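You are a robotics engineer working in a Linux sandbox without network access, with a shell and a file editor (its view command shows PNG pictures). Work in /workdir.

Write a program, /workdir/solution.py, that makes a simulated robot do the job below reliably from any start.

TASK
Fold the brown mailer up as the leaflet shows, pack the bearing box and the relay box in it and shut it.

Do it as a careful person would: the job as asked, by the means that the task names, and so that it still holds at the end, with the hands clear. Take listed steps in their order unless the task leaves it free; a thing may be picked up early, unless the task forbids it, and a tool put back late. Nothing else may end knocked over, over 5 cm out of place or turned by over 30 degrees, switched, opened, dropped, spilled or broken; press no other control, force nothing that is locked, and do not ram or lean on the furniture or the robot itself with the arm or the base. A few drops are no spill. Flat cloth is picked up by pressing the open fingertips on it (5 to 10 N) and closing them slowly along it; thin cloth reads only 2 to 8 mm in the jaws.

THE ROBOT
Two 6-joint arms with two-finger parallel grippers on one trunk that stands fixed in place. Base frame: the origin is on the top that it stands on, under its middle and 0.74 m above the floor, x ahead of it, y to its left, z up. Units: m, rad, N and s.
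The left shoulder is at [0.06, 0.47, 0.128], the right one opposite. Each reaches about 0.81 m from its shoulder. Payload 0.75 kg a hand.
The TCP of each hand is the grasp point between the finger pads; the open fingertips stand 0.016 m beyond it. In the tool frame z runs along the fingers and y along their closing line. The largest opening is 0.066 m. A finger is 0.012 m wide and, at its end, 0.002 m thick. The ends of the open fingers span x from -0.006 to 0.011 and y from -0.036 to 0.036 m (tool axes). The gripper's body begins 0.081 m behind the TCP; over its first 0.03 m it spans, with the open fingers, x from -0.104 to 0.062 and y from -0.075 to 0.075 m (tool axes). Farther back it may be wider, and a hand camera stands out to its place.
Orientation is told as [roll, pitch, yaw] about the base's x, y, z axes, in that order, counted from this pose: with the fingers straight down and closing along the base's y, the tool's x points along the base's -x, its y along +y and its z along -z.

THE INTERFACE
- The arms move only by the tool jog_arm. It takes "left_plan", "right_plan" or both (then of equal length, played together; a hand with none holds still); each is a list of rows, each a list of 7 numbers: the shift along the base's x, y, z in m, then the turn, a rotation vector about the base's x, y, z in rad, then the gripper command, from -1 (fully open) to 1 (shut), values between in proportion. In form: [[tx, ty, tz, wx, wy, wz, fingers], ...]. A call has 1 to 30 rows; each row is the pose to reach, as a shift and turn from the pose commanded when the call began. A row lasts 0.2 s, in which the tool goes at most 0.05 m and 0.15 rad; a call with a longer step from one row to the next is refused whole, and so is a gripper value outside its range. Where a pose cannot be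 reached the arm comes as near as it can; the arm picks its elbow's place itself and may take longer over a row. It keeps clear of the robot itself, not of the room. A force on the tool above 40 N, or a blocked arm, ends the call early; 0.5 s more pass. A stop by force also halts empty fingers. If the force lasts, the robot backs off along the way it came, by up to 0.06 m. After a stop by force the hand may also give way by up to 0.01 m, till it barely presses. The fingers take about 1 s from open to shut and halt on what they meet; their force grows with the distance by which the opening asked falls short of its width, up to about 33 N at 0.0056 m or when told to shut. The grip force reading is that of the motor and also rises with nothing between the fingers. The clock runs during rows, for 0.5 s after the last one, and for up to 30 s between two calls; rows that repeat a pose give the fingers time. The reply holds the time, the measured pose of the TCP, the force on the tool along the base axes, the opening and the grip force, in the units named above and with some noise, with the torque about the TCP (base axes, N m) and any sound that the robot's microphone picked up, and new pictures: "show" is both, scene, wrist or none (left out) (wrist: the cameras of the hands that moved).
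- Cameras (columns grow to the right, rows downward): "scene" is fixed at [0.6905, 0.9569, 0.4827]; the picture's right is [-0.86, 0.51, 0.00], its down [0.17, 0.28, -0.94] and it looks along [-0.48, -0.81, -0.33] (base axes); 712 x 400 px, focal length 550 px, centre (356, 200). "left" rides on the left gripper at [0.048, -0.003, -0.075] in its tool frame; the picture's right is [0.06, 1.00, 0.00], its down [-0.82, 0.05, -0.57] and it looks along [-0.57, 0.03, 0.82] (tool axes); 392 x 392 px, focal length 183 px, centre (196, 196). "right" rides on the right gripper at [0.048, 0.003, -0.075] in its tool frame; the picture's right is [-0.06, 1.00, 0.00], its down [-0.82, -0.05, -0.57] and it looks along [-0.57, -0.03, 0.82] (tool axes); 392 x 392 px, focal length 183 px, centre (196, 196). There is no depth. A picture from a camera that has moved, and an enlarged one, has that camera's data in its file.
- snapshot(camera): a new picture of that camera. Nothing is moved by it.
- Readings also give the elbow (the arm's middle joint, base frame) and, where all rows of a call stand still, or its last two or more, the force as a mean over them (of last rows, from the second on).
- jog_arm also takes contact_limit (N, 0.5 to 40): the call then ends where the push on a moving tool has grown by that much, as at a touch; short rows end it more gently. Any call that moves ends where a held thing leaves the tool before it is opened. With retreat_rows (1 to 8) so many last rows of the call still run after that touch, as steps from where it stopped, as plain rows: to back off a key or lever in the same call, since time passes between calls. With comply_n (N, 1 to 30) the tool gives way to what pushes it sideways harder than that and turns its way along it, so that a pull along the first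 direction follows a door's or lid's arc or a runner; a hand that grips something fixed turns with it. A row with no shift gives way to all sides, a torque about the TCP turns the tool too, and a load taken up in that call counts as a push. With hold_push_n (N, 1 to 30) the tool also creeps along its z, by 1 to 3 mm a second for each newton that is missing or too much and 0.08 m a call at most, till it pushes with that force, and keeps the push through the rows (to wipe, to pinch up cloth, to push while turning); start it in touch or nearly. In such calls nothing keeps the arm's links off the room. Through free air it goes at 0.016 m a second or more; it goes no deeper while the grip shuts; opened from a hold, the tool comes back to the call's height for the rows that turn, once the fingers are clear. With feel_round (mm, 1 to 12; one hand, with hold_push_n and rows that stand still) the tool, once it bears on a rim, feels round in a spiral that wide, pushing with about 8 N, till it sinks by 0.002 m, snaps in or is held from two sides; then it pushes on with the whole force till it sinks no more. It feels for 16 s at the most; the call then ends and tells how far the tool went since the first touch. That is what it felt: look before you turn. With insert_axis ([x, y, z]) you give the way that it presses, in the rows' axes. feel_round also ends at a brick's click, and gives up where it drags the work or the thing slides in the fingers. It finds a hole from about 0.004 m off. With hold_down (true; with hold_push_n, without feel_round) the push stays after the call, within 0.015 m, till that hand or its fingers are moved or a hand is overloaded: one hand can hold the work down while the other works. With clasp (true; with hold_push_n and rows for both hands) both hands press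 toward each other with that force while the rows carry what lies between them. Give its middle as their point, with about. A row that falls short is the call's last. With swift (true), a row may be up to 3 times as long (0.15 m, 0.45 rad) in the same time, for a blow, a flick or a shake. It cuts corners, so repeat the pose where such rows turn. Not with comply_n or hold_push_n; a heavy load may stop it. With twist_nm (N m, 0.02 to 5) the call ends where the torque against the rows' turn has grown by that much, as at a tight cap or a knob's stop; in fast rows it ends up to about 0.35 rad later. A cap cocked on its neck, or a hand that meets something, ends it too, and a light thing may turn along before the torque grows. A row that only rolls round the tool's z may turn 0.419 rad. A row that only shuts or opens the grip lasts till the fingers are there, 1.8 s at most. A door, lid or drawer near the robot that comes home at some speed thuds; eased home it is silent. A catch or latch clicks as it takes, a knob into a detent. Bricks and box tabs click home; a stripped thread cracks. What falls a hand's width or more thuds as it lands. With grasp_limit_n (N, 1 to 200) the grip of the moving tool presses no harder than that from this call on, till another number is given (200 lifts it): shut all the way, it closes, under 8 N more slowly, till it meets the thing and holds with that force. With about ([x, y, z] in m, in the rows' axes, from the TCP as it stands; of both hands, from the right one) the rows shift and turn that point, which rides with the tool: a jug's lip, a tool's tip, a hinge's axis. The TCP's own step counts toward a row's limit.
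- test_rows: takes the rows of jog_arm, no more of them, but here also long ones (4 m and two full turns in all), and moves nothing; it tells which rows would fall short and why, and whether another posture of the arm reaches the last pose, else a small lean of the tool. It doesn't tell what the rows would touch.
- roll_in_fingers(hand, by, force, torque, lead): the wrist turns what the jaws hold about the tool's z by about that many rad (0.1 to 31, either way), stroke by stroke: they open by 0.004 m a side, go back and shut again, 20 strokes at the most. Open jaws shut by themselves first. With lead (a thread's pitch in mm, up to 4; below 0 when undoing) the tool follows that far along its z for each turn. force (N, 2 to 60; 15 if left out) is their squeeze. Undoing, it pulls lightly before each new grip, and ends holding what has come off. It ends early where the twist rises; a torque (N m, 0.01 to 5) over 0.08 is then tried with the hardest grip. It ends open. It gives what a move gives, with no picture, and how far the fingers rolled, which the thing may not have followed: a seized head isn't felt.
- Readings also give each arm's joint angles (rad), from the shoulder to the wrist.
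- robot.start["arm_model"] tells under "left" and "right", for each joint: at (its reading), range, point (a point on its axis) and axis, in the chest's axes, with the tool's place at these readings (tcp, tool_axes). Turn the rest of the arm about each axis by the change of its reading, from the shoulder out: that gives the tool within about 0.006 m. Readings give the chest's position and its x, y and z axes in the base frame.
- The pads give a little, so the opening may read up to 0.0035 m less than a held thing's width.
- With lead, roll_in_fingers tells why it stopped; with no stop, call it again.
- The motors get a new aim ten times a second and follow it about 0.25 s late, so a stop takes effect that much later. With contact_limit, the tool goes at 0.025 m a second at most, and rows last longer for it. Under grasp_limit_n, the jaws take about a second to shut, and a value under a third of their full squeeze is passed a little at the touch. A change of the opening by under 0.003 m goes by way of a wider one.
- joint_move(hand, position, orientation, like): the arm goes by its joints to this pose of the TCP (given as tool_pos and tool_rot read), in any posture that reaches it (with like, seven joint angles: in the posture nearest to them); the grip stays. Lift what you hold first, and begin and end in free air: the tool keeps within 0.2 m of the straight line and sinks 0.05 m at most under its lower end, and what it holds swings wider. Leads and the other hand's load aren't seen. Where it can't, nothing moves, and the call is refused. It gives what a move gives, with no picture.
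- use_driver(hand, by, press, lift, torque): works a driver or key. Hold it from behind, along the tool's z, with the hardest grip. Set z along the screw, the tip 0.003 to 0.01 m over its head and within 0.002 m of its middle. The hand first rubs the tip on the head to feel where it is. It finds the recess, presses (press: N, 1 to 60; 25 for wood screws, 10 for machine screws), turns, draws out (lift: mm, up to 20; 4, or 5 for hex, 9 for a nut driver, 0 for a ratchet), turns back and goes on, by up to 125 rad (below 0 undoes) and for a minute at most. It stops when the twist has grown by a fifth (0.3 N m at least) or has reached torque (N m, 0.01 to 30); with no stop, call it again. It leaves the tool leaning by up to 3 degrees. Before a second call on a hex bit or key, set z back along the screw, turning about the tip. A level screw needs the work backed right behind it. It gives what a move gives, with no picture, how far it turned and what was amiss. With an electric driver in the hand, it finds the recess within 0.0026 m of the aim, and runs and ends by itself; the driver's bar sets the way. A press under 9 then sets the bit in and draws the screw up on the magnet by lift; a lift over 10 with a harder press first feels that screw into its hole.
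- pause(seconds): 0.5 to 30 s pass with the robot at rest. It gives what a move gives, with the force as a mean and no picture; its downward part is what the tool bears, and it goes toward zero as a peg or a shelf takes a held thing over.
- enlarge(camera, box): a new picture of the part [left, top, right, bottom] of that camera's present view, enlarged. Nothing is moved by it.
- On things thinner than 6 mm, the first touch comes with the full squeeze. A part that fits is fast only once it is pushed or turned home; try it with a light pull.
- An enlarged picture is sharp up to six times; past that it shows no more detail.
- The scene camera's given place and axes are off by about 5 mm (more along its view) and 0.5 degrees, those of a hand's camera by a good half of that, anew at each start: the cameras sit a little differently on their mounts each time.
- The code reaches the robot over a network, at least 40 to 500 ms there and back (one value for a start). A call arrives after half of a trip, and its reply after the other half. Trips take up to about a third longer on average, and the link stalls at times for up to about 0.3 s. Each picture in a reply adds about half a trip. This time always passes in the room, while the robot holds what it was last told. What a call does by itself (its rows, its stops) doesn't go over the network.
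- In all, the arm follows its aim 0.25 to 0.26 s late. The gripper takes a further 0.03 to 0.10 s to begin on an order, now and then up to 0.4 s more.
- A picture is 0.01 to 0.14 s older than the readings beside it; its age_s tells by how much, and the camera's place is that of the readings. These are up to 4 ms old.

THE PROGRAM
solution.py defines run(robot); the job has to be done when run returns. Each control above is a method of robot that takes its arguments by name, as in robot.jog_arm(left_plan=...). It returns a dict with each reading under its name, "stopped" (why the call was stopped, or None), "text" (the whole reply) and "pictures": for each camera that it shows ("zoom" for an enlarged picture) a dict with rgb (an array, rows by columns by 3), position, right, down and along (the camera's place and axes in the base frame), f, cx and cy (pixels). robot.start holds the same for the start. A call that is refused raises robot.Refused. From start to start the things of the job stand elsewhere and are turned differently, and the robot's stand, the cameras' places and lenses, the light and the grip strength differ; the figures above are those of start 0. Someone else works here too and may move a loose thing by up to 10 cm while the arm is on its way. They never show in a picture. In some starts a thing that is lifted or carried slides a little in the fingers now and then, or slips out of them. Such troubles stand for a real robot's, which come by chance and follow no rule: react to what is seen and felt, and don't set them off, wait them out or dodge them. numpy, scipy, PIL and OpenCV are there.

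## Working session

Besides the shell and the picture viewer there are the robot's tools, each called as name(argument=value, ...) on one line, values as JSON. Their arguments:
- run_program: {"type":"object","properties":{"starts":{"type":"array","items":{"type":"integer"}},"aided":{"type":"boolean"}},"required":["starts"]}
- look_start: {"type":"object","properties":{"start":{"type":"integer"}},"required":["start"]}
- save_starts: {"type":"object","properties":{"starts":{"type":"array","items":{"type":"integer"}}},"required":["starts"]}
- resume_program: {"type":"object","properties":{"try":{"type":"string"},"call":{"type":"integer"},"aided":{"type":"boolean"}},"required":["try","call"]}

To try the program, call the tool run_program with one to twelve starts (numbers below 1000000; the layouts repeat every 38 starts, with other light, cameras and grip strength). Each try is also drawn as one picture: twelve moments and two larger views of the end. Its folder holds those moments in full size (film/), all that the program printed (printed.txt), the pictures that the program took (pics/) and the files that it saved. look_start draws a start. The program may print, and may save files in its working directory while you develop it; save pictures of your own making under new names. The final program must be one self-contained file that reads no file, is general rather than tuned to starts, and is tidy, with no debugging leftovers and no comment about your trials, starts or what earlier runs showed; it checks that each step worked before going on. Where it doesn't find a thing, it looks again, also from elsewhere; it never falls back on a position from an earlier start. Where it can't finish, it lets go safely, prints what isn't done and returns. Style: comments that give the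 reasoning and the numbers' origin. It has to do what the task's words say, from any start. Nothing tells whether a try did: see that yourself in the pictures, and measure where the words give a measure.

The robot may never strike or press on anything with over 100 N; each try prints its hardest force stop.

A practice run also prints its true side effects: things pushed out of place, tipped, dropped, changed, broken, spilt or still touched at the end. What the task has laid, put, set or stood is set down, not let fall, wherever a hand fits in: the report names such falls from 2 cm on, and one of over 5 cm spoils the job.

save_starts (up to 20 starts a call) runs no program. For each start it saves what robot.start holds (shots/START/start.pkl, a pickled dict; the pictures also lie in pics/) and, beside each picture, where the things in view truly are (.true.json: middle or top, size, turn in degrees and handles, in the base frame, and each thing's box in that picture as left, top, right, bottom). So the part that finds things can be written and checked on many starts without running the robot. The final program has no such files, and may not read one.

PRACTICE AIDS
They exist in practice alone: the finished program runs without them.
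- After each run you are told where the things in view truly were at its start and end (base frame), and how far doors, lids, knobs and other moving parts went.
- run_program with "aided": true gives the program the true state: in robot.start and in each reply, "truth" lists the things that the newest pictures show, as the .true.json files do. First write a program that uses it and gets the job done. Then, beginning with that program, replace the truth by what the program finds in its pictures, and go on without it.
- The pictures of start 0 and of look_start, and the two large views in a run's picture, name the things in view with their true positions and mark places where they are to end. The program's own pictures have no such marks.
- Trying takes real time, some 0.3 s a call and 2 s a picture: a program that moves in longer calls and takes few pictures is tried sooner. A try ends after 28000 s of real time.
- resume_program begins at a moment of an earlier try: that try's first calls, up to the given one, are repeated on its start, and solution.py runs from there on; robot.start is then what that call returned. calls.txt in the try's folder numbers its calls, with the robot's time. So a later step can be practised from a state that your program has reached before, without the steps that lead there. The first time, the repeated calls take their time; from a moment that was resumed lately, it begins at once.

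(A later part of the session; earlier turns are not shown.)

run_program(starts=[15218,15219,15220,15221,15222,15223,15224,15225,15226,15227,15228,15229])

```text
start 15218: the program ran to its end; ended at 926 s after 461 calls; force stops 1, the hardest at 40 N; side effects: none; picture: runs/133_start15218/film.png
truly, at the start (base frame, m): brown mailer middle [0.132, 0.017, 0.002], turned 103.0 degrees; bearing box middle [0.0, -0.206, 0.008], turned -62.0 degrees; brown mailer inside top [0.128, 0.016, 0.003], turned 103.0 degrees; relay box middle [0.006, 0.328, 0.009], turned -145.0 degrees; brown mailer right front ear middle [0.186, 0.146, 0.002], turned to -0.0 degrees (shut 90.0, open 0.0); brown mailer right inner wall middle [0.089, 0.2, 0.002], turned to 0.0 degrees (shut 90.0, open 0.0); brown mailer right wall top middle [0.097, 0.169, 0.002], turned to 0.0 degrees (shut 90.0, open 0.0); brown mailer right outer wall middle [0.104, 0.137, 0.002], turned to -0.0 degrees (shut 90.0, open 0.0); brown mailer front wall middle [0.213, 0.036, 0.002], turned to 0.0 degrees (shut 90.0, open 0.0); brown mailer left inner wall middle [0.174, -0.166, 0.002], turned to 0.0 degrees (shut 90.0, open 0.0); brown mailer right back ear middle [0.026, 0.109, 0.002], turned to 0.0 degrees (shut 90.0, open 0.0)
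truly, at the end (base frame, m): brown mailer middle [0.196, -0.004, 0.002], turned 84.0 degrees; brown mailer left wall top middle [0.187, -0.094, 0.061], turned to 87.6 degrees (shut 90.0, open 0.0); brown mailer right wall top middle [0.204, 0.086, 0.061], turned to 87.8 degrees (shut 90.0, open 0.0); brown mailer left outer wall middle [0.187, -0.097, 0.031], turned to 89.5 degrees (shut 90.0, open 0.0); brown mailer left lid wing middle [0.185, -0.084, 0.037], turned to 94.8 degrees (shut 90.0, open 0.0); brown mailer left inner wall middle [0.187, -0.09, 0.032], turned to 91.7 degrees (shut 90.0, open 0.0); brown mailer right outer wall middle [0.205, 0.089, 0.031], turned to 89.5 degrees (shut 90.0, open 0.0); brown mailer right lid wing middle [0.201, 0.076, 0.037], turned to 95.0 degrees (shut 90.0, open 0.0); brown mailer right inner wall middle [0.204, 0.082, 0.032], turned to 91.5 degrees (shut 90.0, open 0.0); brown mailer lid middle [0.193, -0.004, 0.059], turned to 92.8 degrees (shut 90.0, open 0.0); brown mailer tuck flap middle [0.246, -0.009, 0.031], turned to 86.7 degrees (shut 90.0, open 0.0); brown mailer front wall middle [0.249, -0.009, 0.031], turned to 91.2 degrees (shut 90.0, open 0.0); brown mailer back wall middle [0.141, 0.001, 0.031], turned to 89.3 degrees (shut 90.0, open 0.0)
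truly, parts that move: brown mailer right front ear turns from 90 (shut) to 0 (open) degrees: -0 at the start, -34.2 to 158.9 on the way, 89.5 at the end; brown mailer right inner wall turns from 90 (shut) to 0 (open) degrees: 0 at the start, 0 to 107.6 on the way, 91.5 at the end; brown mailer right wall top turns from 90 (shut) to 0 (open) degrees: 0 at the start, 0 to 98 on the way, 87.8 at the end; brown mailer right outer wall turns from 90 (shut) to 0 (open) degrees: -0 at the start, -0.2 to 90.6 on the way, 89.5 at the end; brown mailer front wall turns from 90 (shut) to 0 (open) degrees: 0 at the start, 0 to 149.9 on the way, 91.2 at the end; brown mailer left inner wall turns from 90 (shut) to 0 (open) degrees: 0 at the start, 0 to 109.6 on the way, 91.7 at the end; brown mailer right back ear turns from 90 (shut) to 0 (open) degrees: 0 at the start, 0 to 172 on the way, 89.5 at the end; brown mailer left wall top turns from 90 (shut) to 0 (open) degrees: 0 at the start, 0 to 90.4 on the way, 87.6 at the end
The mailer is folded, packed and shut.

start 15219: the program ran to its end; ended at 953 s after 413 calls; force stops 0; side effects: none; picture: runs/133_start15219/film.png
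truly, at the start (base frame, m): brown mailer middle [0.183, 0.042, 0.002], turned 96.0 degrees; bearing box middle [0.032, -0.22, 0.008], turned 160.0 degrees; brown mailer inside top [0.179, 0.041, 0.003], turned 96.0 degrees; relay box middle [0.049, 0.229, 0.009], turned -169.0 degrees; brown mailer left front ear middle [0.276, -0.063, 0.002], turned to -0.0 degrees (shut 90.0, open 0.0); brown mailer front wall middle [0.266, 0.05, 0.002], turned to 0.0 degrees (shut 90.0, open 0.0); brown mailer left outer wall middle [0.196, -0.081, 0.002], turned to -0.0 degrees (shut 90.0, open 0.0); brown mailer left wall top middle [0.199, -0.113, 0.002], turned to 0.0 degrees (shut 90.0, open 0.0); brown mailer left inner wall middle [0.202, -0.145, 0.002], turned to 0.0 degrees (shut 90.0, open 0.0); brown mailer right front ear middle [0.254, 0.163, 0.002], turned to -0.0 degrees (shut 90.0, open 0.0); brown mailer left back ear middle [0.113, -0.08, 0.002], turned to 0.0 degrees (shut 90.0, open 0.0); brown mailer back wall middle [0.1, 0.033, 0.002], turned to -0.0 degrees (shut 90.0, open 0.0); brown mailer right inner wall middle [0.164, 0.229, 0.002], turned to 0.0 degrees (shut 90.0, open 0.0); brown mailer right outer wall middle [0.171, 0.164, 0.002], turned to -0.0 degrees (shut 90.0, open 0.0); brown mailer right wall top middle [0.168, 0.197, 0.002], turned to 0.0 degrees (shut 90.0, open 0.0); brown mailer right back ear middle [0.09, 0.146, 0.002], turned to 0.0 degrees (shut 90.0, open 0.0)
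truly, at the end (base frame, m): brown mailer left wall top middle [0.207, -0.098, 0.061], turned to 89.9 degrees (shut 90.0, open 0.0); brown mailer right wall top middle [0.224, 0.082, 0.061], turned to 88.3 degrees (shut 90.0, open 0.0); brown mailer left outer wall middle [0.207, -0.101, 0.031], turned to 89.5 degrees (shut 90.0, open 0.0); brown mailer left lid wing middle [0.205, -0.087, 0.037], turned to 95.7 degrees (shut 90.0, open 0.0); brown mailer left inner wall middle [0.207, -0.094, 0.032], turned to 89.4 degrees (shut 90.0, open 0.0); brown mailer right outer wall middle [0.225, 0.085, 0.031], turned to 89.5 degrees (shut 90.0, open 0.0); brown mailer right lid wing middle [0.221, 0.072, 0.037], turned to 95.3 degrees (shut 90.0, open 0.0); brown mailer right inner wall middle [0.224, 0.078, 0.032], turned to 91.0 degrees (shut 90.0, open 0.0); brown mailer lid middle [0.213, -0.008, 0.059], turned to 92.8 degrees (shut 90.0, open 0.0); brown mailer front wall middle [0.269, -0.013, 0.031], turned to 91.2 degrees (shut 90.0, open 0.0); brown mailer back wall middle [0.162, -0.003, 0.031], turned to 89.3 degrees (shut 90.0, open 0.0); leaflet middle [-0.196, 0.054, 0.133], turned 94.0 degrees
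truly, parts that move: brown mailer left front ear turns from 90 (shut) to 0 (open) degrees: -0 at the start, -39.7 to 157.2 on the way, 89.5 at the end; brown mailer front wall turns from 90 (shut) to 0 (open) degrees: 0 at the start, 0 to 151.3 on the way, 91.2 at the end; brown mailer left outer wall turns from 90 (shut) to 0 (open) degrees: -0 at the start, -0.2 to 90.6 on the way, 89.5 at the end; brown mailer left wall top turns from 90 (shut) to 0 (open) degrees: 0 at the start, 0 to 91.1 on the way, 89.9 at the end; brown mailer left inner wall turns from 90 (shut) to 0 (open) degrees: 0 at the start, 0 to 110.5 on the way, 89.4 at the end; brown mailer right front ear turns from 90 (shut) to 0 (open) degrees: -0 at the start, -39.7 to 158.7 on the way, 89.5 at the end; brown mailer left back ear turns from 90 (shut) to 0 (open) degrees: 0 at the start, 0 to 172 on the way, 89.5 at the end; brown mailer back wall turns from 90 (shut) to 0 (open) degrees: -0 at the start, -0.1 to 92.6 on the way, 89.3 at the end
The mailer is folded, packed and shut.

start 15220: the program ran to its end; ended at 871 s after 465 calls; force stops 0; side effects: none; picture: runs/133_start15220/film.png
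truly, at the start (base frame, m): brown mailer middle [0.216, -0.036, 0.002], turned 57.0 degrees; bearing box middle [0.035, -0.241, 0.008], turned -4.0 degrees; brown mailer inside top [0.212, -0.034, 0.003], turned 57.0 degrees; relay box middle [0.158, 0.249, 0.009], turned -54.0 degrees; brown mailer right inner wall middle [0.319, 0.121, 0.002], turned to 0.0 degrees (shut 90.0, open 0.0); brown mailer right wall top middle [0.302, 0.094, 0.002], turned to 0.0 degrees (shut 90.0, open 0.0); brown mailer right outer wall middle [0.284, 0.067, 0.002], turned to -0.0 degrees (shut 90.0, open 0.0); brown mailer right front ear middle [0.347, 0.014, 0.002], turned to -0.0 degrees (shut 90.0, open 0.0); brown mailer right back ear middle [0.21, 0.104, 0.002], turned to 0.0 degrees (shut 90.0, open 0.0); brown mailer front wall middle [0.285, -0.082, 0.002], turned to 0.0 degrees (shut 90.0, open 0.0); brown mailer left front ear middle [0.222, -0.176, 0.002], turned to -0.0 degrees (shut 90.0, open 0.0); brown mailer back wall middle [0.146, 0.01, 0.002], turned to -0.0 degrees (shut 90.0, open 0.0); brown mailer right lid wing middle [0.134, 0.142, 0.002], turned to 0.0 degrees (shut 90.0, open 0.0); brown mailer left outer wall middle [0.148, -0.139, 0.002], turned to -0.0 degrees (shut 90.0, open 0.0); brown mailer left wall top middle [0.13, -0.166, 0.002], turned to 0.0 degrees (shut 90.0, open 0.0); brown mailer left inner wall middle [0.112, -0.193, 0.002], turned to 0.0 degrees (shut 90.0, open 0.0)
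truly, at the end (base frame, m): brown mailer middle [0.222, -0.013, 0.002], turned 84.0 degrees; brown mailer left wall top middle [0.213, -0.103, 0.061], turned to 87.0 degrees (shut 90.0, open 0.0); brown mailer right wall top middle [0.231, 0.076, 0.06], turned to 92.1 degrees (shut 90.0, open 0.0); brown mailer left outer wall middle [0.212, -0.106, 0.031], turned to 89.5 degrees (shut 90.0, open 0.0); brown mailer left lid wing middle [0.211, -0.093, 0.037], turned to 94.6 degrees (shut 90.0, open 0.0); brown mailer left inner wall middle [0.213, -0.099, 0.032], turned to 92.3 degrees (shut 90.0, open 0.0); brown mailer right outer wall middle [0.231, 0.08, 0.031], turned to 89.5 degrees (shut 90.0, open 0.0); brown mailer right lid wing middle [0.228, 0.067, 0.037], turned to 94.2 degrees (shut 90.0, open 0.0); brown mailer right inner wall middle [0.23, 0.073, 0.031], turned to 87.2 degrees (shut 90.0, open 0.0); brown mailer lid middle [0.22, -0.013, 0.059], turned to 92.3 degrees (shut 90.0, open 0.0); brown mailer tuck flap middle [0.272, -0.019, 0.031], turned to 87.2 degrees (shut 90.0, open 0.0); brown mailer front wall middle [0.275, -0.019, 0.031], turned to 90.8 degrees (shut 90.0, open 0.0); brown mailer back wall middle [0.168, -0.008, 0.031], turned to 89.7 degrees (shut 90.0, open 0.0); leaflet middle [-0.183, 0.071, 0.133], turned 85.0 degrees
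truly, parts that move: brown mailer right inner wall turns from 90 (shut) to 0 (open) degrees: 0 at the start, 0 to 101.7 on the way, 87.2 at the end; brown mailer right wall top turns from 90 (shut) to 0 (open) degrees: 0 at the start, 0 to 98.2 on the way, 92.1 at the end; brown mailer right outer wall turns from 90 (shut) to 0 (open) degrees: -0 at the start, -0.2 to 90.6 on the way, 89.5 at the end; brown mailer right front ear turns from 90 (shut) to 0 (open) degrees: -0 at the start, -36.9 to 157.4 on the way, 89.5 at the end; brown mailer right back ear turns from 90 (shut) to 0 (open) degrees: 0 at the start, 0 to 172 on the way, 89.5 at the end; brown mailer front wall turns from 90 (shut) to 0 (open) degrees: 0 at the start, 0 to 150.6 on the way, 90.8 at the end; brown mailer left front ear turns from 90 (shut) to 0 (open) degrees: -0 at the start, -36.9 to 159.1 on the way, 89.5 at the end; brown mailer back wall turns from 90 (shut) to 0 (open) degrees: -0 at the start, -0.1 to 92.6 on the way, 89.7 at the end
The mailer is folded, packed and shut.

start 15221: the program ran to its end; ended at 840 s after 426 calls; force stops 0; side effects: none; picture: runs/133_start15221/film.png
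truly, at the start (base frame, m): brown mailer middle [0.212, 0.045, 0.002], turned 83.0 degrees; bearing box middle [0.106, -0.31, 0.008], turned 97.0 degrees; brown mailer inside top [0.208, 0.046, 0.003], turned 83.0 degrees; relay box middle [0.11, 0.305, 0.009], turned 19.0 degrees; brown mailer left front ear middle [0.28, -0.078, 0.002], turned to -0.0 degrees (shut 90.0, open 0.0); brown mailer left outer wall middle [0.197, -0.077, 0.002], turned to -0.0 degrees (shut 90.0, open 0.0); brown mailer left wall top middle [0.193, -0.11, 0.002], turned to 0.0 degrees (shut 90.0, open 0.0); brown mailer left inner wall middle [0.189, -0.142, 0.002], turned to 0.0 degrees (shut 90.0, open 0.0); brown mailer front wall middle [0.295, 0.035, 0.002], turned to 0.0 degrees (shut 90.0, open 0.0); brown mailer left back ear middle [0.117, -0.058, 0.002], turned to 0.0 degrees (shut 90.0, open 0.0); brown mailer back wall middle [0.129, 0.055, 0.002], turned to -0.0 degrees (shut 90.0, open 0.0); brown mailer right front ear middle [0.308, 0.148, 0.002], turned to -0.0 degrees (shut 90.0, open 0.0); brown mailer right wall top middle [0.231, 0.2, 0.002], turned to 0.0 degrees (shut 90.0, open 0.0); brown mailer right inner wall middle [0.235, 0.232, 0.002], turned to 0.0 degrees (shut 90.0, open 0.0); brown mailer right outer wall middle [0.227, 0.167, 0.002], turned to -0.0 degrees (shut 90.0, open 0.0); brown mailer left lid wing middle [0.035, -0.037, 0.002], turned to 0.0 degrees (shut 90.0, open 0.0)
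truly, at the end (base frame, m): brown mailer left wall top middle [0.202, -0.093, 0.061], turned to 88.5 degrees (shut 90.0, open 0.0); brown mailer right wall top middle [0.214, 0.087, 0.061], turned to 90.5 degrees (shut 90.0, open 0.0); brown mailer left outer wall middle [0.201, -0.096, 0.031], turned to 89.5 degrees (shut 90.0, open 0.0); brown mailer right outer wall middle [0.214, 0.09, 0.031], turned to 89.5 degrees (shut 90.0, open 0.0); brown mailer left lid wing middle [0.2, -0.083, 0.037], turned to 94.6 degrees (shut 90.0, open 0.0); brown mailer right lid wing middle [0.211, 0.077, 0.037], turned to 94.5 degrees (shut 90.0, open 0.0); brown mailer left inner wall middle [0.202, -0.089, 0.032], turned to 90.8 degrees (shut 90.0, open 0.0); brown mailer right inner wall middle [0.214, 0.083, 0.032], turned to 88.8 degrees (shut 90.0, open 0.0); brown mailer lid middle [0.206, -0.003, 0.059], turned to 92.8 degrees (shut 90.0, open 0.0); brown mailer front wall middle [0.261, -0.007, 0.031], turned to 91.2 degrees (shut 90.0, open 0.0); brown mailer back wall middle [0.154, 0.001, 0.031], turned to 89.3 degrees (shut 90.0, open 0.0); leaflet middle [-0.199, 0.055, 0.133], turned 89.0 degrees
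truly, parts that move: brown mailer left front ear turns from 90 (shut) to 0 (open) degrees: -0 at the start, -35.8 to 159.2 on the way, 89.5 at the end; brown mailer left outer wall turns from 90 (shut) to 0 (open) degrees: -0 at the start, -0.2 to 90.5 on the way, 89.5 at the end; brown mailer left wall top turns from 90 (shut) to 0 (open) degrees: 0 at the start, 0 to 93.7 on the way, 88.5 at the end; brown mailer left inner wall turns from 90 (shut) to 0 (open) degrees: 0 at the start, 0 to 109.2 on the way, 90.8 at the end; brown mailer front wall turns from 90 (shut) to 0 (open) degrees: 0 at the start, 0 to 150.3 on the way, 91.2 at the end; brown mailer left back ear turns from 90 (shut) to 0 (open) degrees: 0 at the start, 0 to 172 on the way, 89.5 at the end; brown mailer back wall turns from 90 (shut) to 0 (open) degrees: -0 at the start, -0.1 to 92.6 on the way, 89.3 at the end; brown mailer right front ear turns from 90 (shut) to 0 (open) degrees: -0 at the start, -35.8 to 156.9 on the way, 89.5 at the end
The mailer is folded, packed and shut.

start 15222: the program ran to its end; ended at 932 s after 469 calls; force stops 0; side effects: none; picture: runs/133_start15222/film.png
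truly, at the start (base frame, m): brown mailer middle [0.297, 0.073, 0.002], turned 86.0 degrees; bearing box middle [0.1, -0.18, 0.008], turned 107.0 degrees; brown mailer inside top [0.293, 0.073, 0.003], turned 86.0 degrees; relay box middle [0.008, 0.225, 0.009], turned 177.0 degrees; brown mailer left outer wall middle [0.287, -0.05, 0.002], turned to -0.0 degrees (shut 90.0, open 0.0); brown mailer left wall top middle [0.285, -0.083, 0.002], turned to 0.0 degrees (shut 90.0, open 0.0); brown mailer left front ear middle [0.37, -0.047, 0.002], turned to -0.0 degrees (shut 90.0, open 0.0); brown mailer left back ear middle [0.206, -0.034, 0.002], turned to 0.0 degrees (shut 90.0, open 0.0); brown mailer left inner wall middle [0.282, -0.115, 0.002], turned to 0.0 degrees (shut 90.0, open 0.0); brown mailer front wall middle [0.379, 0.066, 0.002], turned to 0.0 degrees (shut 90.0, open 0.0); brown mailer back wall middle [0.213, 0.079, 0.002], turned to -0.0 degrees (shut 90.0, open 0.0); brown mailer right outer wall middle [0.306, 0.195, 0.002], turned to -0.0 degrees (shut 90.0, open 0.0); brown mailer right wall top middle [0.308, 0.228, 0.002], turned to 0.0 degrees (shut 90.0, open 0.0); brown mailer right inner wall middle [0.311, 0.26, 0.002], turned to 0.0 degrees (shut 90.0, open 0.0); brown mailer right back ear middle [0.223, 0.192, 0.002], turned to 0.0 degrees (shut 90.0, open 0.0); brown mailer right front ear middle [0.387, 0.18, 0.002], turned to -0.0 degrees (shut 90.0, open 0.0)
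truly, at the end (base frame, m): brown mailer middle [0.226, -0.014, 0.002], turned 86.0 degrees; brown mailer left wall top middle [0.22, -0.104, 0.06], turned to 93.9 degrees (shut 90.0, open 0.0); brown mailer right wall top middle [0.232, 0.076, 0.06], turned to 93.0 degrees (shut 90.0, open 0.0); brown mailer left outer wall middle [0.22, -0.107, 0.031], turned to 89.5 degrees (shut 90.0, open 0.0); brown mailer left lid wing middle [0.218, -0.094, 0.037], turned to 94.3 degrees (shut 90.0, open 0.0); brown mailer left inner wall middle [0.22, -0.1, 0.031], turned to 85.4 degrees (shut 90.0, open 0.0); brown mailer right outer wall middle [0.233, 0.079, 0.031], turned to 89.5 degrees (shut 90.0, open 0.0); brown mailer right lid wing middle [0.229, 0.066, 0.037], turned to 94.8 degrees (shut 90.0, open 0.0); brown mailer right inner wall middle [0.232, 0.072, 0.031], turned to 86.3 degrees (shut 90.0, open 0.0); brown mailer right front ear middle [0.262, 0.074, 0.029], turned to 89.5 degrees (shut 90.0, open 0.0); brown mailer lid middle [0.224, -0.014, 0.059], turned to 92.6 degrees (shut 90.0, open 0.0); brown mailer tuck flap middle [0.277, -0.018, 0.031], turned to 86.9 degrees (shut 90.0, open 0.0); brown mailer front wall middle [0.28, -0.018, 0.031], turned to 90.9 degrees (shut 90.0, open 0.0); brown mailer back wall middle [0.172, -0.01, 0.031], turned to 89.6 degrees (shut 90.0, open 0.0); leaflet middle [-0.165, 0.015, 0.133], turned 91.0 degrees
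truly, parts that move: brown mailer left outer wall turns from 90 (shut) to 0 (open) degrees: -0 at the start, -0.2 to 90.6 on the way, 89.5 at the end; brown mailer left wall top turns from 90 (shut) to 0 (open) degrees: 0 at the start, 0 to 95.1 on the way, 93.9 at the end; brown mailer left front ear turns from 90 (shut) to 0 (open) degrees: -0 at the start, -43.5 to 157.3 on the way, 89.5 at the end; brown mailer left back ear turns from 90 (shut) to 0 (open) degrees: 0 at the start, 0 to 172 on the way, 89.5 at the end; brown mailer left inner wall turns from 90 (shut) to 0 (open) degrees: 0 at the start, 0 to 110.1 on the way, 85.4 at the end; brown mailer front wall turns from 90 (shut) to 0 (open) degrees: 0 at the start, 0 to 152.3 on the way, 90.9 at the end; brown mailer back wall turns from 90 (shut) to 0 (open) degrees: -0 at the start, -0 to 92.6 on the way, 89.6 at the end; brown mailer right outer wall turns from 90 (shut) to 0 (open) degrees: -0 at the start, -0.2 to 90.6 on the way, 89.5 at the end
The mailer is folded, packed and shut.

start 15223: the program ran to its end; ended at 910 s after 423 calls; force stops 0; side effects: none; picture: runs/133_start15223/film.png
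truly, at the start (base frame, m): brown mailer middle [0.192, -0.044, 0.002], turned 56.0 degrees; bearing box middle [0.135, -0.317, 0.008], turned -84.0 degrees; brown mailer inside top [0.188, -0.042, 0.003], turned 56.0 degrees; relay box middle [0.081, 0.229, 0.009], turned -3.0 degrees; brown mailer right inner wall middle [0.296, 0.112, 0.002], turned to 0.0 degrees (shut 90.0, open 0.0); brown mailer right wall top middle [0.278, 0.085, 0.002], turned to 0.0 degrees (shut 90.0, open 0.0); brown mailer right front ear middle [0.323, 0.004, 0.002], turned to -0.0 degrees (shut 90.0, open 0.0); brown mailer right outer wall middle [0.26, 0.058, 0.002], turned to -0.0 degrees (shut 90.0, open 0.0); brown mailer right back ear middle [0.187, 0.096, 0.002], turned to 0.0 degrees (shut 90.0, open 0.0); brown mailer front wall middle [0.261, -0.091, 0.002], turned to 0.0 degrees (shut 90.0, open 0.0); brown mailer left front ear middle [0.196, -0.184, 0.002], turned to -0.0 degrees (shut 90.0, open 0.0); brown mailer back wall middle [0.122, 0.002, 0.002], turned to -0.0 degrees (shut 90.0, open 0.0); brown mailer right lid wing middle [0.112, 0.134, 0.002], turned to 0.0 degrees (shut 90.0, open 0.0); brown mailer left outer wall middle [0.123, -0.146, 0.002], turned to -0.0 degrees (shut 90.0, open 0.0); brown mailer left wall top middle [0.105, -0.174, 0.002], turned to 0.0 degrees (shut 90.0, open 0.0); brown mailer left inner wall middle [0.087, -0.2, 0.002], turned to 0.0 degrees (shut 90.0, open 0.0)
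truly, at the end (base frame, m): brown mailer left wall top middle [0.208, -0.093, 0.061], turned to 87.8 degrees (shut 90.0, open 0.0); brown mailer right wall top middle [0.225, 0.086, 0.06], turned to 91.2 degrees (shut 90.0, open 0.0); brown mailer left outer wall middle [0.207, -0.097, 0.031], turned to 89.5 degrees (shut 90.0, open 0.0); brown mailer left lid wing middle [0.206, -0.083, 0.037], turned to 94.9 degrees (shut 90.0, open 0.0); brown mailer left inner wall middle [0.208, -0.089, 0.032], turned to 91.5 degrees (shut 90.0, open 0.0); brown mailer right outer wall middle [0.225, 0.09, 0.031], turned to 89.5 degrees (shut 90.0, open 0.0); brown mailer right lid wing middle [0.222, 0.076, 0.037], turned to 95.4 degrees (shut 90.0, open 0.0); brown mailer right inner wall middle [0.225, 0.083, 0.031], turned to 88.1 degrees (shut 90.0, open 0.0); brown mailer lid middle [0.214, -0.003, 0.059], turned to 92.5 degrees (shut 90.0, open 0.0); brown mailer front wall middle [0.27, -0.009, 0.031], turned to 91.0 degrees (shut 90.0, open 0.0); brown mailer back wall middle [0.162, 0.002, 0.031], turned to 89.5 degrees (shut 90.0, open 0.0); leaflet middle [-0.179, -0.065, 0.133], turned 96.0 degrees
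truly, parts that move: brown mailer right inner wall turns from 90 (shut) to 0 (open) degrees: 0 at the start, -0.2 to 110 on the way, 88.1 at the end; brown mailer right wall top turns from 90 (shut) to 0 (open) degrees: 0 at the start, 0 to 97.9 on the way, 91.2 at the end; brown mailer right front ear turns from 90 (shut) to 0 (open) degrees: -0 at the start, -36.4 to 155.8 on the way, 89.5 at the end; brown mailer right outer wall turns from 90 (shut) to 0 (open) degrees: -0 at the start, -0.2 to 90.5 on the way, 89.5 at the end; brown mailer right back ear turns from 90 (shut) to 0 (open) degrees: 0 at the start, 0 to 172 on the way, 89.5 at the end; brown mailer front wall turns from 90 (shut) to 0 (open) degrees: 0 at the start, 0 to 150.4 on the way, 91 at the end; brown mailer left front ear turns from 90 (shut) to 0 (open) degrees: -0 at the start, -36.4 to 157.9 on the way, 89.5 at the end; brown mailer back wall turns from 90 (shut) to 0 (open) degrees: -0 at the start, -0 to 92.6 on the way, 89.5 at the end
The mailer is folded, packed and shut.

start 15224: the program ran to its end; ended at 860 s after 451 calls; force stops 0; side effects: none; picture: runs/133_start15224/film.png
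truly, at the start (base frame, m): brown mailer middle [0.215, 0.056, 0.002], turned 81.0 degrees; bearing box middle [0.029, -0.282, 0.008], turned -16.0 degrees; brown mailer inside top [0.211, 0.057, 0.003], turned 81.0 degrees; relay box middle [0.172, 0.332, 0.009], turned 53.0 degrees; brown mailer front wall middle [0.297, 0.043, 0.002], turned to 0.0 degrees (shut 90.0, open 0.0); brown mailer left front ear middle [0.278, -0.069, 0.002], turned to -0.0 degrees (shut 90.0, open 0.0); brown mailer left outer wall middle [0.196, -0.065, 0.002], turned to -0.0 degrees (shut 90.0, open 0.0); brown mailer left wall top middle [0.191, -0.098, 0.002], turned to 0.0 degrees (shut 90.0, open 0.0); brown mailer right front ear middle [0.314, 0.156, 0.002], turned to -0.0 degrees (shut 90.0, open 0.0); brown mailer left inner wall middle [0.186, -0.129, 0.002], turned to 0.0 degrees (shut 90.0, open 0.0); brown mailer right inner wall middle [0.245, 0.242, 0.002], turned to 0.0 degrees (shut 90.0, open 0.0); brown mailer right wall top middle [0.24, 0.21, 0.002], turned to 0.0 degrees (shut 90.0, open 0.0); brown mailer right outer wall middle [0.235, 0.178, 0.002], turned to -0.0 degrees (shut 90.0, open 0.0); brown mailer left back ear middle [0.116, -0.043, 0.002], turned to 0.0 degrees (shut 90.0, open 0.0); brown mailer back wall middle [0.133, 0.07, 0.002], turned to -0.0 degrees (shut 90.0, open 0.0); brown mailer right back ear middle [0.152, 0.181, 0.002], turned to 0.0 degrees (shut 90.0, open 0.0)
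truly, at the end (base frame, m): brown mailer left wall top middle [0.209, -0.092, 0.06], turned to 92.0 degrees (shut 90.0, open 0.0); brown mailer right wall top middle [0.219, 0.088, 0.061], turned to 87.3 degrees (shut 90.0, open 0.0); brown mailer left outer wall middle [0.208, -0.095, 0.031], turned to 89.5 degrees (shut 90.0, open 0.0); brown mailer left lid wing middle [0.207, -0.082, 0.037], turned to 94.3 degrees (shut 90.0, open 0.0); brown mailer left inner wall middle [0.209, -0.088, 0.031], turned to 87.3 degrees (shut 90.0, open 0.0); brown mailer right outer wall middle [0.219, 0.091, 0.031], turned to 89.5 degrees (shut 90.0, open 0.0); brown mailer right lid wing middle [0.215, 0.078, 0.037], turned to 94.8 degrees (shut 90.0, open 0.0); brown mailer right inner wall middle [0.218, 0.084, 0.032], turned to 92.0 degrees (shut 90.0, open 0.0); brown mailer lid middle [0.211, -0.002, 0.059], turned to 92.8 degrees (shut 90.0, open 0.0); brown mailer tuck flap middle [0.264, -0.005, 0.031], turned to 86.7 degrees (shut 90.0, open 0.0); brown mailer front wall middle [0.267, -0.005, 0.031], turned to 91.2 degrees (shut 90.0, open 0.0); brown mailer back wall middle [0.159, 0.001, 0.031], turned to 89.3 degrees (shut 90.0, open 0.0); leaflet middle [-0.195, 0.062, 0.133], turned 83.0 degrees
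truly, parts that move: brown mailer front wall turns from 90 (shut) to 0 (open) degrees: 0 at the start, 0 to 151.1 on the way, 91.2 at the end; brown mailer left front ear turns from 90 (shut) to 0 (open) degrees: -0 at the start, -39.3 to 157.4 on the way, 89.5 at the end; brown mailer left outer wall turns from 90 (shut) to 0 (open) degrees: -0 at the start, -0.2 to 90.6 on the way, 89.5 at the end; brown mailer left wall top turns from 90 (shut) to 0 (open) degrees: 0 at the start, 0 to 93.2 on the way, 92 at the end; brown mailer right front ear turns from 90 (shut) to 0 (open) degrees: -0 at the start, -39.3 to 157.6 on the way, 89.5 at the end; brown mailer left inner wall turns from 90 (shut) to 0 (open) degrees: 0 at the start, 0 to 110.3 on the way, 87.3 at the end; brown mailer right inner wall turns from 90 (shut) to 0 (open) degrees: 0 at the start, 0 to 110 on the way, 92 at the end; brown mailer right wall top turns from 90 (shut) to 0 (open) degrees: 0 at the start, 0 to 97.3 on the way, 87.3 at the end
The mailer is folded, packed and shut.

start 15225: the program ran to its end; ended at 1027 s after 466 calls; force stops 0; side effects: none; picture: runs/133_start15225/film.png
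truly, at the start (base frame, m): brown mailer middle [0.185, -0.019, 0.002], turned 66.0 degrees; bearing box middle [0.006, -0.283, 0.008], turned 90.0 degrees; brown mailer inside top [0.181, -0.017, 0.003], turned 66.0 degrees; relay box middle [0.091, 0.326, 0.009], turned -11.0 degrees; brown mailer front wall middle [0.261, -0.052, 0.002], turned to 0.0 degrees (shut 90.0, open 0.0); brown mailer left front ear middle [0.214, -0.156, 0.002], turned to -0.0 degrees (shut 90.0, open 0.0); brown mailer right front ear middle [0.305, 0.052, 0.002], turned to -0.0 degrees (shut 90.0, open 0.0); brown mailer right inner wall middle [0.26, 0.153, 0.002], turned to 0.0 degrees (shut 90.0, open 0.0); brown mailer right wall top middle [0.247, 0.124, 0.002], turned to 0.0 degrees (shut 90.0, open 0.0); brown mailer right outer wall middle [0.234, 0.094, 0.002], turned to -0.0 degrees (shut 90.0, open 0.0); brown mailer left outer wall middle [0.135, -0.132, 0.002], turned to -0.0 degrees (shut 90.0, open 0.0); brown mailer left wall top middle [0.122, -0.162, 0.002], turned to 0.0 degrees (shut 90.0, open 0.0); brown mailer right back ear middle [0.155, 0.118, 0.002], turned to 0.0 degrees (shut 90.0, open 0.0); brown mailer left inner wall middle [0.109, -0.191, 0.002], turned to 0.0 degrees (shut 90.0, open 0.0); brown mailer back wall middle [0.108, 0.015, 0.002], turned to -0.0 degrees (shut 90.0, open 0.0); brown mailer left back ear middle [0.064, -0.09, 0.002], turned to 0.0 degrees (shut 90.0, open 0.0)
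truly, at the end (base frame, m): brown mailer middle [0.209, -0.011, 0.002], turned 87.0 degrees; brown mailer left wall top middle [0.205, -0.101, 0.061], turned to 87.8 degrees (shut 90.0, open 0.0); brown mailer right wall top middle [0.214, 0.079, 0.061], turned to 89.2 degrees (shut 90.0, open 0.0); brown mailer left outer wall middle [0.204, -0.104, 0.031], turned to 89.5 degrees (shut 90.0, open 0.0); brown mailer left lid wing middle [0.203, -0.091, 0.037], turned to 95.2 degrees (shut 90.0, open 0.0); brown mailer left inner wall middle [0.205, -0.097, 0.032], turned to 91.5 degrees (shut 90.0, open 0.0); brown mailer right outer wall middle [0.214, 0.082, 0.031], turned to 89.5 degrees (shut 90.0, open 0.0); brown mailer right lid wing middle [0.211, 0.069, 0.037], turned to 95.2 degrees (shut 90.0, open 0.0); brown mailer right inner wall middle [0.213, 0.075, 0.032], turned to 90.1 degrees (shut 90.0, open 0.0); brown mailer right front ear middle [0.243, 0.078, 0.029], turned to 89.5 degrees (shut 90.0, open 0.0); brown mailer lid middle [0.207, -0.011, 0.058], turned to 92.7 degrees (shut 90.0, open 0.0); brown mailer tuck flap middle [0.26, -0.013, 0.03], turned to 86.8 degrees (shut 90.0, open 0.0); brown mailer front wall middle [0.263, -0.014, 0.031], turned to 90.8 degrees (shut 90.0, open 0.0); brown mailer back wall middle [0.155, -0.008, 0.031], turned to 89.8 degrees (shut 90.0, open 0.0); leaflet middle [-0.184, 0.02, 0.133], turned 86.0 degrees
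truly, parts that move: brown mailer front wall turns from 90 (shut) to 0 (open) degrees: 0 at the start, 0 to 151.2 on the way, 90.8 at the end; brown mailer left front ear turns from 90 (shut) to 0 (open) degrees: -0 at the start, -39.6 to 157.9 on the way, 89.5 at the end; brown mailer right front ear turns from 90 (shut) to 0 (open) degrees: -0 at the start, -39.6 to 158.3 on the way, 89.5 at the end; brown mailer right inner wall turns from 90 (shut) to 0 (open) degrees: 0 at the start, 0 to 101.5 on the way, 90.1 at the end; brown mailer right wall top turns from 90 (shut) to 0 (open) degrees: 0 at the start, 0 to 98.2 on the way, 89.2 at the end; brown mailer right outer wall turns from 90 (shut) to 0 (open) degrees: -0 at the start, -0.7 to 90.5 on the way, 89.5 at the end; brown mailer left outer wall turns from 90 (shut) to 0 (open) degrees: -0 at the start, -0.2 to 90.8 on the way, 89.5 at the end; brown mailer left wall top turns from 90 (shut) to 0 (open) degrees: 0 at the start, 0 to 90.3 on the way, 87.8 at the end
The mailer is folded, packed and shut.

start 15226: the program ran to its end; ended at 924 s after 436 calls; force stops 0; side effects: none; picture: runs/133_start15226/film.png
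truly, at the start (base frame, m): brown mailer middle [0.211, 0.042, 0.002], turned 89.0 degrees; bearing box middle [0.14, -0.274, 0.008], turned -66.0 degrees; brown mailer inside top [0.207, 0.042, 0.003], turned 89.0 degrees; relay box middle [0.047, 0.273, 0.009], turned 128.0 degrees; brown mailer left front ear middle [0.291, -0.072, 0.002], turned to -0.0 degrees (shut 90.0, open 0.0); brown mailer right front ear middle [0.295, 0.155, 0.002], turned to -0.0 degrees (shut 90.0, open 0.0); brown mailer left wall top middle [0.209, -0.113, 0.002], turned to 0.0 degrees (shut 90.0, open 0.0); brown mailer left outer wall middle [0.209, -0.081, 0.002], turned to -0.0 degrees (shut 90.0, open 0.0); brown mailer left inner wall middle [0.208, -0.146, 0.002], turned to 0.0 degrees (shut 90.0, open 0.0); brown mailer right outer wall middle [0.213, 0.165, 0.002], turned to -0.0 degrees (shut 90.0, open 0.0); brown mailer right wall top middle [0.213, 0.198, 0.002], turned to 0.0 degrees (shut 90.0, open 0.0); brown mailer front wall middle [0.294, 0.041, 0.002], turned to 0.0 degrees (shut 90.0, open 0.0); brown mailer right inner wall middle [0.213, 0.231, 0.002], turned to 0.0 degrees (shut 90.0, open 0.0); brown mailer right back ear middle [0.13, 0.157, 0.002], turned to 0.0 degrees (shut 90.0, open 0.0); brown mailer left back ear middle [0.127, -0.07, 0.002], turned to 0.0 degrees (shut 90.0, open 0.0); brown mailer back wall middle [0.127, 0.044, 0.002], turned to -0.0 degrees (shut 90.0, open 0.0)
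truly, at the end (base frame, m): brown mailer middle [0.215, 0.003, 0.002], turned 86.0 degrees; brown mailer right wall top middle [0.222, 0.092, 0.061], turned to 87.9 degrees (shut 90.0, open 0.0); brown mailer left wall top middle [0.208, -0.087, 0.06], turned to 92.8 degrees (shut 90.0, open 0.0); brown mailer right outer wall middle [0.223, 0.096, 0.031], turned to 89.5 degrees (shut 90.0, open 0.0); brown mailer left outer wall middle [0.208, -0.091, 0.031], turned to 89.5 degrees (shut 90.0, open 0.0); brown mailer right lid wing middle [0.219, 0.083, 0.037], turned to 95.1 degrees (shut 90.0, open 0.0); brown mailer left lid wing middle [0.207, -0.077, 0.037], turned to 94.9 degrees (shut 90.0, open 0.0); brown mailer right inner wall middle [0.222, 0.089, 0.032], turned to 91.4 degrees (shut 90.0, open 0.0); brown mailer left inner wall middle [0.209, -0.084, 0.031], turned to 86.5 degrees (shut 90.0, open 0.0); brown mailer lid middle [0.213, 0.003, 0.059], turned to 92.6 degrees (shut 90.0, open 0.0); brown mailer front wall middle [0.269, -0.002, 0.031], turned to 91.1 degrees (shut 90.0, open 0.0); brown mailer back wall middle [0.161, 0.007, 0.031], turned to 89.4 degrees (shut 90.0, open 0.0); leaflet middle [-0.203, -0.041, 0.133], turned 97.0 degrees
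truly, parts that move: brown mailer left front ear turns from 90 (shut) to 0 (open) degrees: -0 at the start, -31.9 to 156.8 on the way, 89.5 at the end; brown mailer right front ear turns from 90 (shut) to 0 (open) degrees: -0 at the start, -31.9 to 158 on the way, 89.5 at the end; brown mailer left wall top turns from 90 (shut) to 0 (open) degrees: 0 at the start, 0 to 94.1 on the way, 92.8 at the end; brown mailer left outer wall turns from 90 (shut) to 0 (open) degrees: -0 at the start, -0.2 to 90.6 on the way, 89.5 at the end; brown mailer left inner wall turns from 90 (shut) to 0 (open) degrees: 0 at the start, 0 to 109.8 on the way, 86.5 at the end; brown mailer right outer wall turns from 90 (shut) to 0 (open) degrees: -0 at the start, -0.2 to 90.6 on the way, 89.5 at the end; brown mailer right wall top turns from 90 (shut) to 0 (open) degrees: 0 at the start, 0 to 97.8 on the way, 87.9 at the end; brown mailer front wall turns from 90 (shut) to 0 (open) degrees: 0 at the start, 0 to 149.4 on the way, 91.1 at the end
The mailer is folded, packed and shut.

start 15227: the program ran to its end; ended at 881 s after 423 calls; force stops 0; side effects: none; picture: runs/133_start15227/film.png
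truly, at the start (base frame, m): brown mailer middle [0.266, 0.057, 0.002], turned 100.0 degrees; bearing box middle [0.11, -0.208, 0.008], turned 150.0 degrees; brown mailer inside top [0.263, 0.056, 0.003], turned 100.0 degrees; relay box middle [0.05, 0.243, 0.009], turned 49.0 degrees; brown mailer left outer wall middle [0.287, -0.064, 0.002], turned to -0.0 degrees (shut 90.0, open 0.0); brown mailer left wall top middle [0.292, -0.097, 0.002], turned to 0.0 degrees (shut 90.0, open 0.0); brown mailer left front ear middle [0.366, -0.041, 0.002], turned to -0.0 degrees (shut 90.0, open 0.0); brown mailer left inner wall middle [0.298, -0.128, 0.002], turned to 0.0 degrees (shut 90.0, open 0.0); brown mailer left back ear middle [0.204, -0.069, 0.002], turned to 0.0 degrees (shut 90.0, open 0.0); brown mailer front wall middle [0.349, 0.071, 0.002], turned to 0.0 degrees (shut 90.0, open 0.0); brown mailer back wall middle [0.184, 0.043, 0.002], turned to -0.0 degrees (shut 90.0, open 0.0); brown mailer left lid wing middle [0.12, -0.073, 0.002], turned to 0.0 degrees (shut 90.0, open 0.0); brown mailer lid middle [0.103, 0.029, 0.002], turned to -0.0 degrees (shut 90.0, open 0.0); brown mailer right outer wall middle [0.246, 0.178, 0.002], turned to -0.0 degrees (shut 90.0, open 0.0); brown mailer right front ear middle [0.328, 0.183, 0.002], turned to -0.0 degrees (shut 90.0, open 0.0); brown mailer right back ear middle [0.167, 0.155, 0.002], turned to 0.0 degrees (shut 90.0, open 0.0)
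truly, at the end (base frame, m): brown mailer middle [0.219, -0.012, 0.002], turned 84.0 degrees; brown mailer left wall top middle [0.21, -0.102, 0.06], turned to 91.9 degrees (shut 90.0, open 0.0); brown mailer right wall top middle [0.228, 0.078, 0.061], turned to 90.5 degrees (shut 90.0, open 0.0); brown mailer left outer wall middle [0.21, -0.105, 0.031], turned to 89.5 degrees (shut 90.0, open 0.0); brown mailer left lid wing middle [0.209, -0.092, 0.037], turned to 95.0 degrees (shut 90.0, open 0.0); brown mailer left inner wall middle [0.21, -0.098, 0.031], turned to 87.4 degrees (shut 90.0, open 0.0); brown mailer right outer wall middle [0.229, 0.081, 0.031], turned to 89.5 degrees (shut 90.0, open 0.0); brown mailer right lid wing middle [0.225, 0.068, 0.037], turned to 94.8 degrees (shut 90.0, open 0.0); brown mailer right inner wall middle [0.228, 0.074, 0.032], turned to 88.8 degrees (shut 90.0, open 0.0); brown mailer lid middle [0.217, -0.012, 0.059], turned to 92.7 degrees (shut 90.0, open 0.0); brown mailer tuck flap middle [0.269, -0.017, 0.031], turned to 86.7 degrees (shut 90.0, open 0.0); brown mailer front wall middle [0.272, -0.018, 0.031], turned to 91.2 degrees (shut 90.0, open 0.0); brown mailer back wall middle [0.165, -0.007, 0.031], turned to 89.3 degrees (shut 90.0, open 0.0); leaflet middle [-0.173, 0.091, 0.133], turned 93.0 degrees
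truly, parts that move: brown mailer left outer wall turns from 90 (shut) to 0 (open) degrees: -0 at the start, -0.2 to 90.6 on the way, 89.5 at the end; brown mailer left wall top turns from 90 (shut) to 0 (open) degrees: 0 at the start, 0 to 93 on the way, 91.9 at the end; brown mailer left front ear turns from 90 (shut) to 0 (open) degrees: -0 at the start, -31.7 to 156 on the way, 89.5 at the end; brown mailer left inner wall turns from 90 (shut) to 0 (open) degrees: 0 at the start, 0 to 109.3 on the way, 87.4 at the end; brown mailer left back ear turns from 90 (shut) to 0 (open) degrees: 0 at the start, 0 to 172 on the way, 89.5 at the end; brown mailer front wall turns from 90 (shut) to 0 (open) degrees: 0 at the start, 0 to 149.3 on the way, 91.2 at the end; brown mailer back wall turns from 90 (shut) to 0 (open) degrees: -0 at the start, -0 to 92.6 on the way, 89.3 at the end; brown mailer left lid wing turns from 90 (shut) to 0 (open) degrees: 0 at the start, 0 to 172 on the way, 95 at the end
The mailer is folded, packed and shut.

start 15228: the program ran to its end; ended at 824 s after 425 calls; force stops 0; side effects: none; picture: runs/133_start15228/film.png
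truly, at the start (base frame, m): brown mailer middle [0.208, -0.057, 0.002], turned 90.0 degrees; bearing box middle [0.105, -0.291, 0.008], turned -94.0 degrees; brown mailer inside top [0.204, -0.057, 0.003], turned 90.0 degrees; relay box middle [0.106, 0.181, 0.009], turned 82.0 degrees; brown mailer right front ear middle [0.291, 0.056, 0.002], turned to -0.0 degrees (shut 90.0, open 0.0); brown mailer front wall middle [0.291, -0.058, 0.002], turned to 0.0 degrees (shut 90.0, open 0.0); brown mailer right outer wall middle [0.209, 0.066, 0.002], turned to -0.0 degrees (shut 90.0, open 0.0); brown mailer right wall top middle [0.209, 0.098, 0.002], turned to 0.0 degrees (shut 90.0, open 0.0); brown mailer right inner wall middle [0.209, 0.131, 0.002], turned to 0.0 degrees (shut 90.0, open 0.0); brown mailer left front ear middle [0.289, -0.172, 0.002], turned to -0.0 degrees (shut 90.0, open 0.0); brown mailer right back ear middle [0.126, 0.057, 0.002], turned to 0.0 degrees (shut 90.0, open 0.0); brown mailer back wall middle [0.124, -0.057, 0.002], turned to -0.0 degrees (shut 90.0, open 0.0); brown mailer left inner wall middle [0.207, -0.246, 0.002], turned to 0.0 degrees (shut 90.0, open 0.0); brown mailer left outer wall middle [0.207, -0.18, 0.002], turned to -0.0 degrees (shut 90.0, open 0.0); brown mailer left wall top middle [0.207, -0.213, 0.002], turned to 0.0 degrees (shut 90.0, open 0.0); brown mailer left back ear middle [0.125, -0.171, 0.002], turned to 0.0 degrees (shut 90.0, open 0.0)
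truly, at the end (base frame, m): brown mailer middle [0.218, -0.006, 0.002], turned 86.0 degrees; brown mailer left wall top middle [0.212, -0.096, 0.061], turned to 87.1 degrees (shut 90.0, open 0.0); brown mailer right wall top middle [0.224, 0.085, 0.061], turned to 87.6 degrees (shut 90.0, open 0.0); brown mailer left outer wall middle [0.212, -0.099, 0.031], turned to 89.5 degrees (shut 90.0, open 0.0); brown mailer left lid wing middle [0.21, -0.085, 0.037], turned to 95.0 degrees (shut 90.0, open 0.0); brown mailer left inner wall middle [0.212, -0.092, 0.032], turned to 92.2 degrees (shut 90.0, open 0.0); brown mailer right outer wall middle [0.224, 0.088, 0.031], turned to 89.5 degrees (shut 90.0, open 0.0); brown mailer right lid wing middle [0.221, 0.075, 0.037], turned to 94.5 degrees (shut 90.0, open 0.0); brown mailer right inner wall middle [0.224, 0.081, 0.032], turned to 91.7 degrees (shut 90.0, open 0.0); brown mailer lid middle [0.216, -0.005, 0.059], turned to 92.7 degrees (shut 90.0, open 0.0); brown mailer tuck flap middle [0.268, -0.009, 0.031], turned to 86.7 degrees (shut 90.0, open 0.0); brown mailer front wall middle [0.271, -0.009, 0.031], turned to 91.2 degrees (shut 90.0, open 0.0); brown mailer back wall middle [0.164, -0.002, 0.031], turned to 89.3 degrees (shut 90.0, open 0.0); leaflet middle [-0.202, 0.088, 0.133], turned 83.0 degrees
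truly, parts that move: brown mailer right front ear turns from 90 (shut) to 0 (open) degrees: -0 at the start, -58.3 to 158.9 on the way, 89.5 at the end; brown mailer front wall turns from 90 (shut) to 0 (open) degrees: 0 at the start, 0 to 156.5 on the way, 91.2 at the end; brown mailer right outer wall turns from 90 (shut) to 0 (open) degrees: -0 at the start, -0.2 to 90.6 on the way, 89.5 at the end; brown mailer right wall top turns from 90 (shut) to 0 (open) degrees: 0 at the start, 0 to 97.3 on the way, 87.6 at the end; brown mailer right inner wall turns from 90 (shut) to 0 (open) degrees: 0 at the start, 0 to 110.7 on the way, 91.7 at the end; brown mailer left front ear turns from 90 (shut) to 0 (open) degrees: -0 at the start, -58.3 to 158.6 on the way, 89.5 at the end; brown mailer right back ear turns from 90 (shut) to 0 (open) degrees: 0 at the start, 0 to 172 on the way, 89.5 at the end; brown mailer back wall turns from 90 (shut) to 0 (open) degrees: -0 at the start, -0 to 92.6 on the way, 89.3 at the end
The mailer is folded, packed and shut.

start 15229: the program ran to its end; ended at 837 s after 442 calls; force stops 0; side effects: none; picture: runs/133_start15229/film.png
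truly, at the start (base frame, m): brown mailer middle [0.229, 0.006, 0.002], turned 55.0 degrees; bearing box middle [0.188, -0.287, 0.008], turned -149.0 degrees; brown mailer inside top [0.226, 0.008, 0.003], turned 55.0 degrees; relay box middle [-0.006, 0.271, 0.009], turned -166.0 degrees; brown mailer right inner wall middle [0.336, 0.161, 0.002], turned to 0.0 degrees (shut 90.0, open 0.0); brown mailer right wall top middle [0.318, 0.134, 0.002], turned to 0.0 degrees (shut 90.0, open 0.0); brown mailer front wall middle [0.298, -0.041, 0.002], turned to 0.0 degrees (shut 90.0, open 0.0); brown mailer left front ear middle [0.232, -0.134, 0.002], turned to -0.0 degrees (shut 90.0, open 0.0); brown mailer right outer wall middle [0.299, 0.107, 0.002], turned to -0.0 degrees (shut 90.0, open 0.0); brown mailer right front ear middle [0.362, 0.053, 0.002], turned to -0.0 degrees (shut 90.0, open 0.0); brown mailer right back ear middle [0.226, 0.146, 0.002], turned to 0.0 degrees (shut 90.0, open 0.0); brown mailer left outer wall middle [0.159, -0.095, 0.002], turned to -0.0 degrees (shut 90.0, open 0.0); brown mailer left wall top middle [0.141, -0.122, 0.002], turned to 0.0 degrees (shut 90.0, open 0.0); brown mailer left inner wall middle [0.122, -0.149, 0.002], turned to 0.0 degrees (shut 90.0, open 0.0); brown mailer right lid wing middle [0.152, 0.186, 0.002], turned to 0.0 degrees (shut 90.0, open 0.0); brown mailer back wall middle [0.161, 0.054, 0.002], turned to -0.0 degrees (shut 90.0, open 0.0)
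truly, at the end (base frame, m): brown mailer left wall top middle [0.208, -0.092, 0.061], turned to 88.3 degrees (shut 90.0, open 0.0); brown mailer right wall top middle [0.227, 0.088, 0.061], turned to 88.8 degrees (shut 90.0, open 0.0); brown mailer left outer wall middle [0.208, -0.095, 0.031], turned to 89.5 degrees (shut 90.0, open 0.0); brown mailer left lid wing middle [0.207, -0.081, 0.037], turned to 94.8 degrees (shut 90.0, open 0.0); brown mailer right outer wall middle [0.227, 0.091, 0.031], turned to 89.5 degrees (shut 90.0, open 0.0); brown mailer left inner wall middle [0.209, -0.088, 0.032], turned to 91.0 degrees (shut 90.0, open 0.0); brown mailer right lid wing middle [0.223, 0.078, 0.037], turned to 94.8 degrees (shut 90.0, open 0.0); brown mailer right inner wall middle [0.226, 0.084, 0.032], turned to 90.5 degrees (shut 90.0, open 0.0); brown mailer lid middle [0.215, -0.002, 0.059], turned to 92.8 degrees (shut 90.0, open 0.0); brown mailer front wall middle [0.27, -0.007, 0.031], turned to 91.3 degrees (shut 90.0, open 0.0); brown mailer back wall middle [0.163, 0.004, 0.031], turned to 89.3 degrees (shut 90.0, open 0.0); leaflet middle [-0.198, 0.071, 0.133], turned 87.0 degrees
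truly, parts that move: brown mailer right inner wall turns from 90 (shut) to 0 (open) degrees: 0 at the start, 0 to 110 on the way, 90.5 at the end; brown mailer right wall top turns from 90 (shut) to 0 (open) degrees: 0 at the start, 0 to 98 on the way, 88.8 at the end; brown mailer front wall turns from 90 (shut) to 0 (open) degrees: 0 at the start, 0 to 150.5 on the way, 91.3 at the end; brown mailer left front ear turns from 90 (shut) to 0 (open) degrees: -0 at the start, -36.8 to 158.5 on the way, 89.5 at the end; brown mailer right outer wall turns from 90 (shut) to 0 (open) degrees: -0 at the start, -0.2 to 90.6 on the way, 89.5 at the end; brown mailer right front ear turns from 90 (shut) to 0 (open) degrees: -0 at the start, -36.8 to 158.8 on the way, 89.5 at the end; brown mailer right back ear turns from 90 (shut) to 0 (open) degrees: 0 at the start, 0 to 172 on the way, 89.5 at the end; brown mailer left outer wall turns from 90 (shut) to 0 (open) degrees: -0 at the start, -0.2 to 90.7 on the way, 89.5 at the end
The mailer is folded, packed and shut.
```

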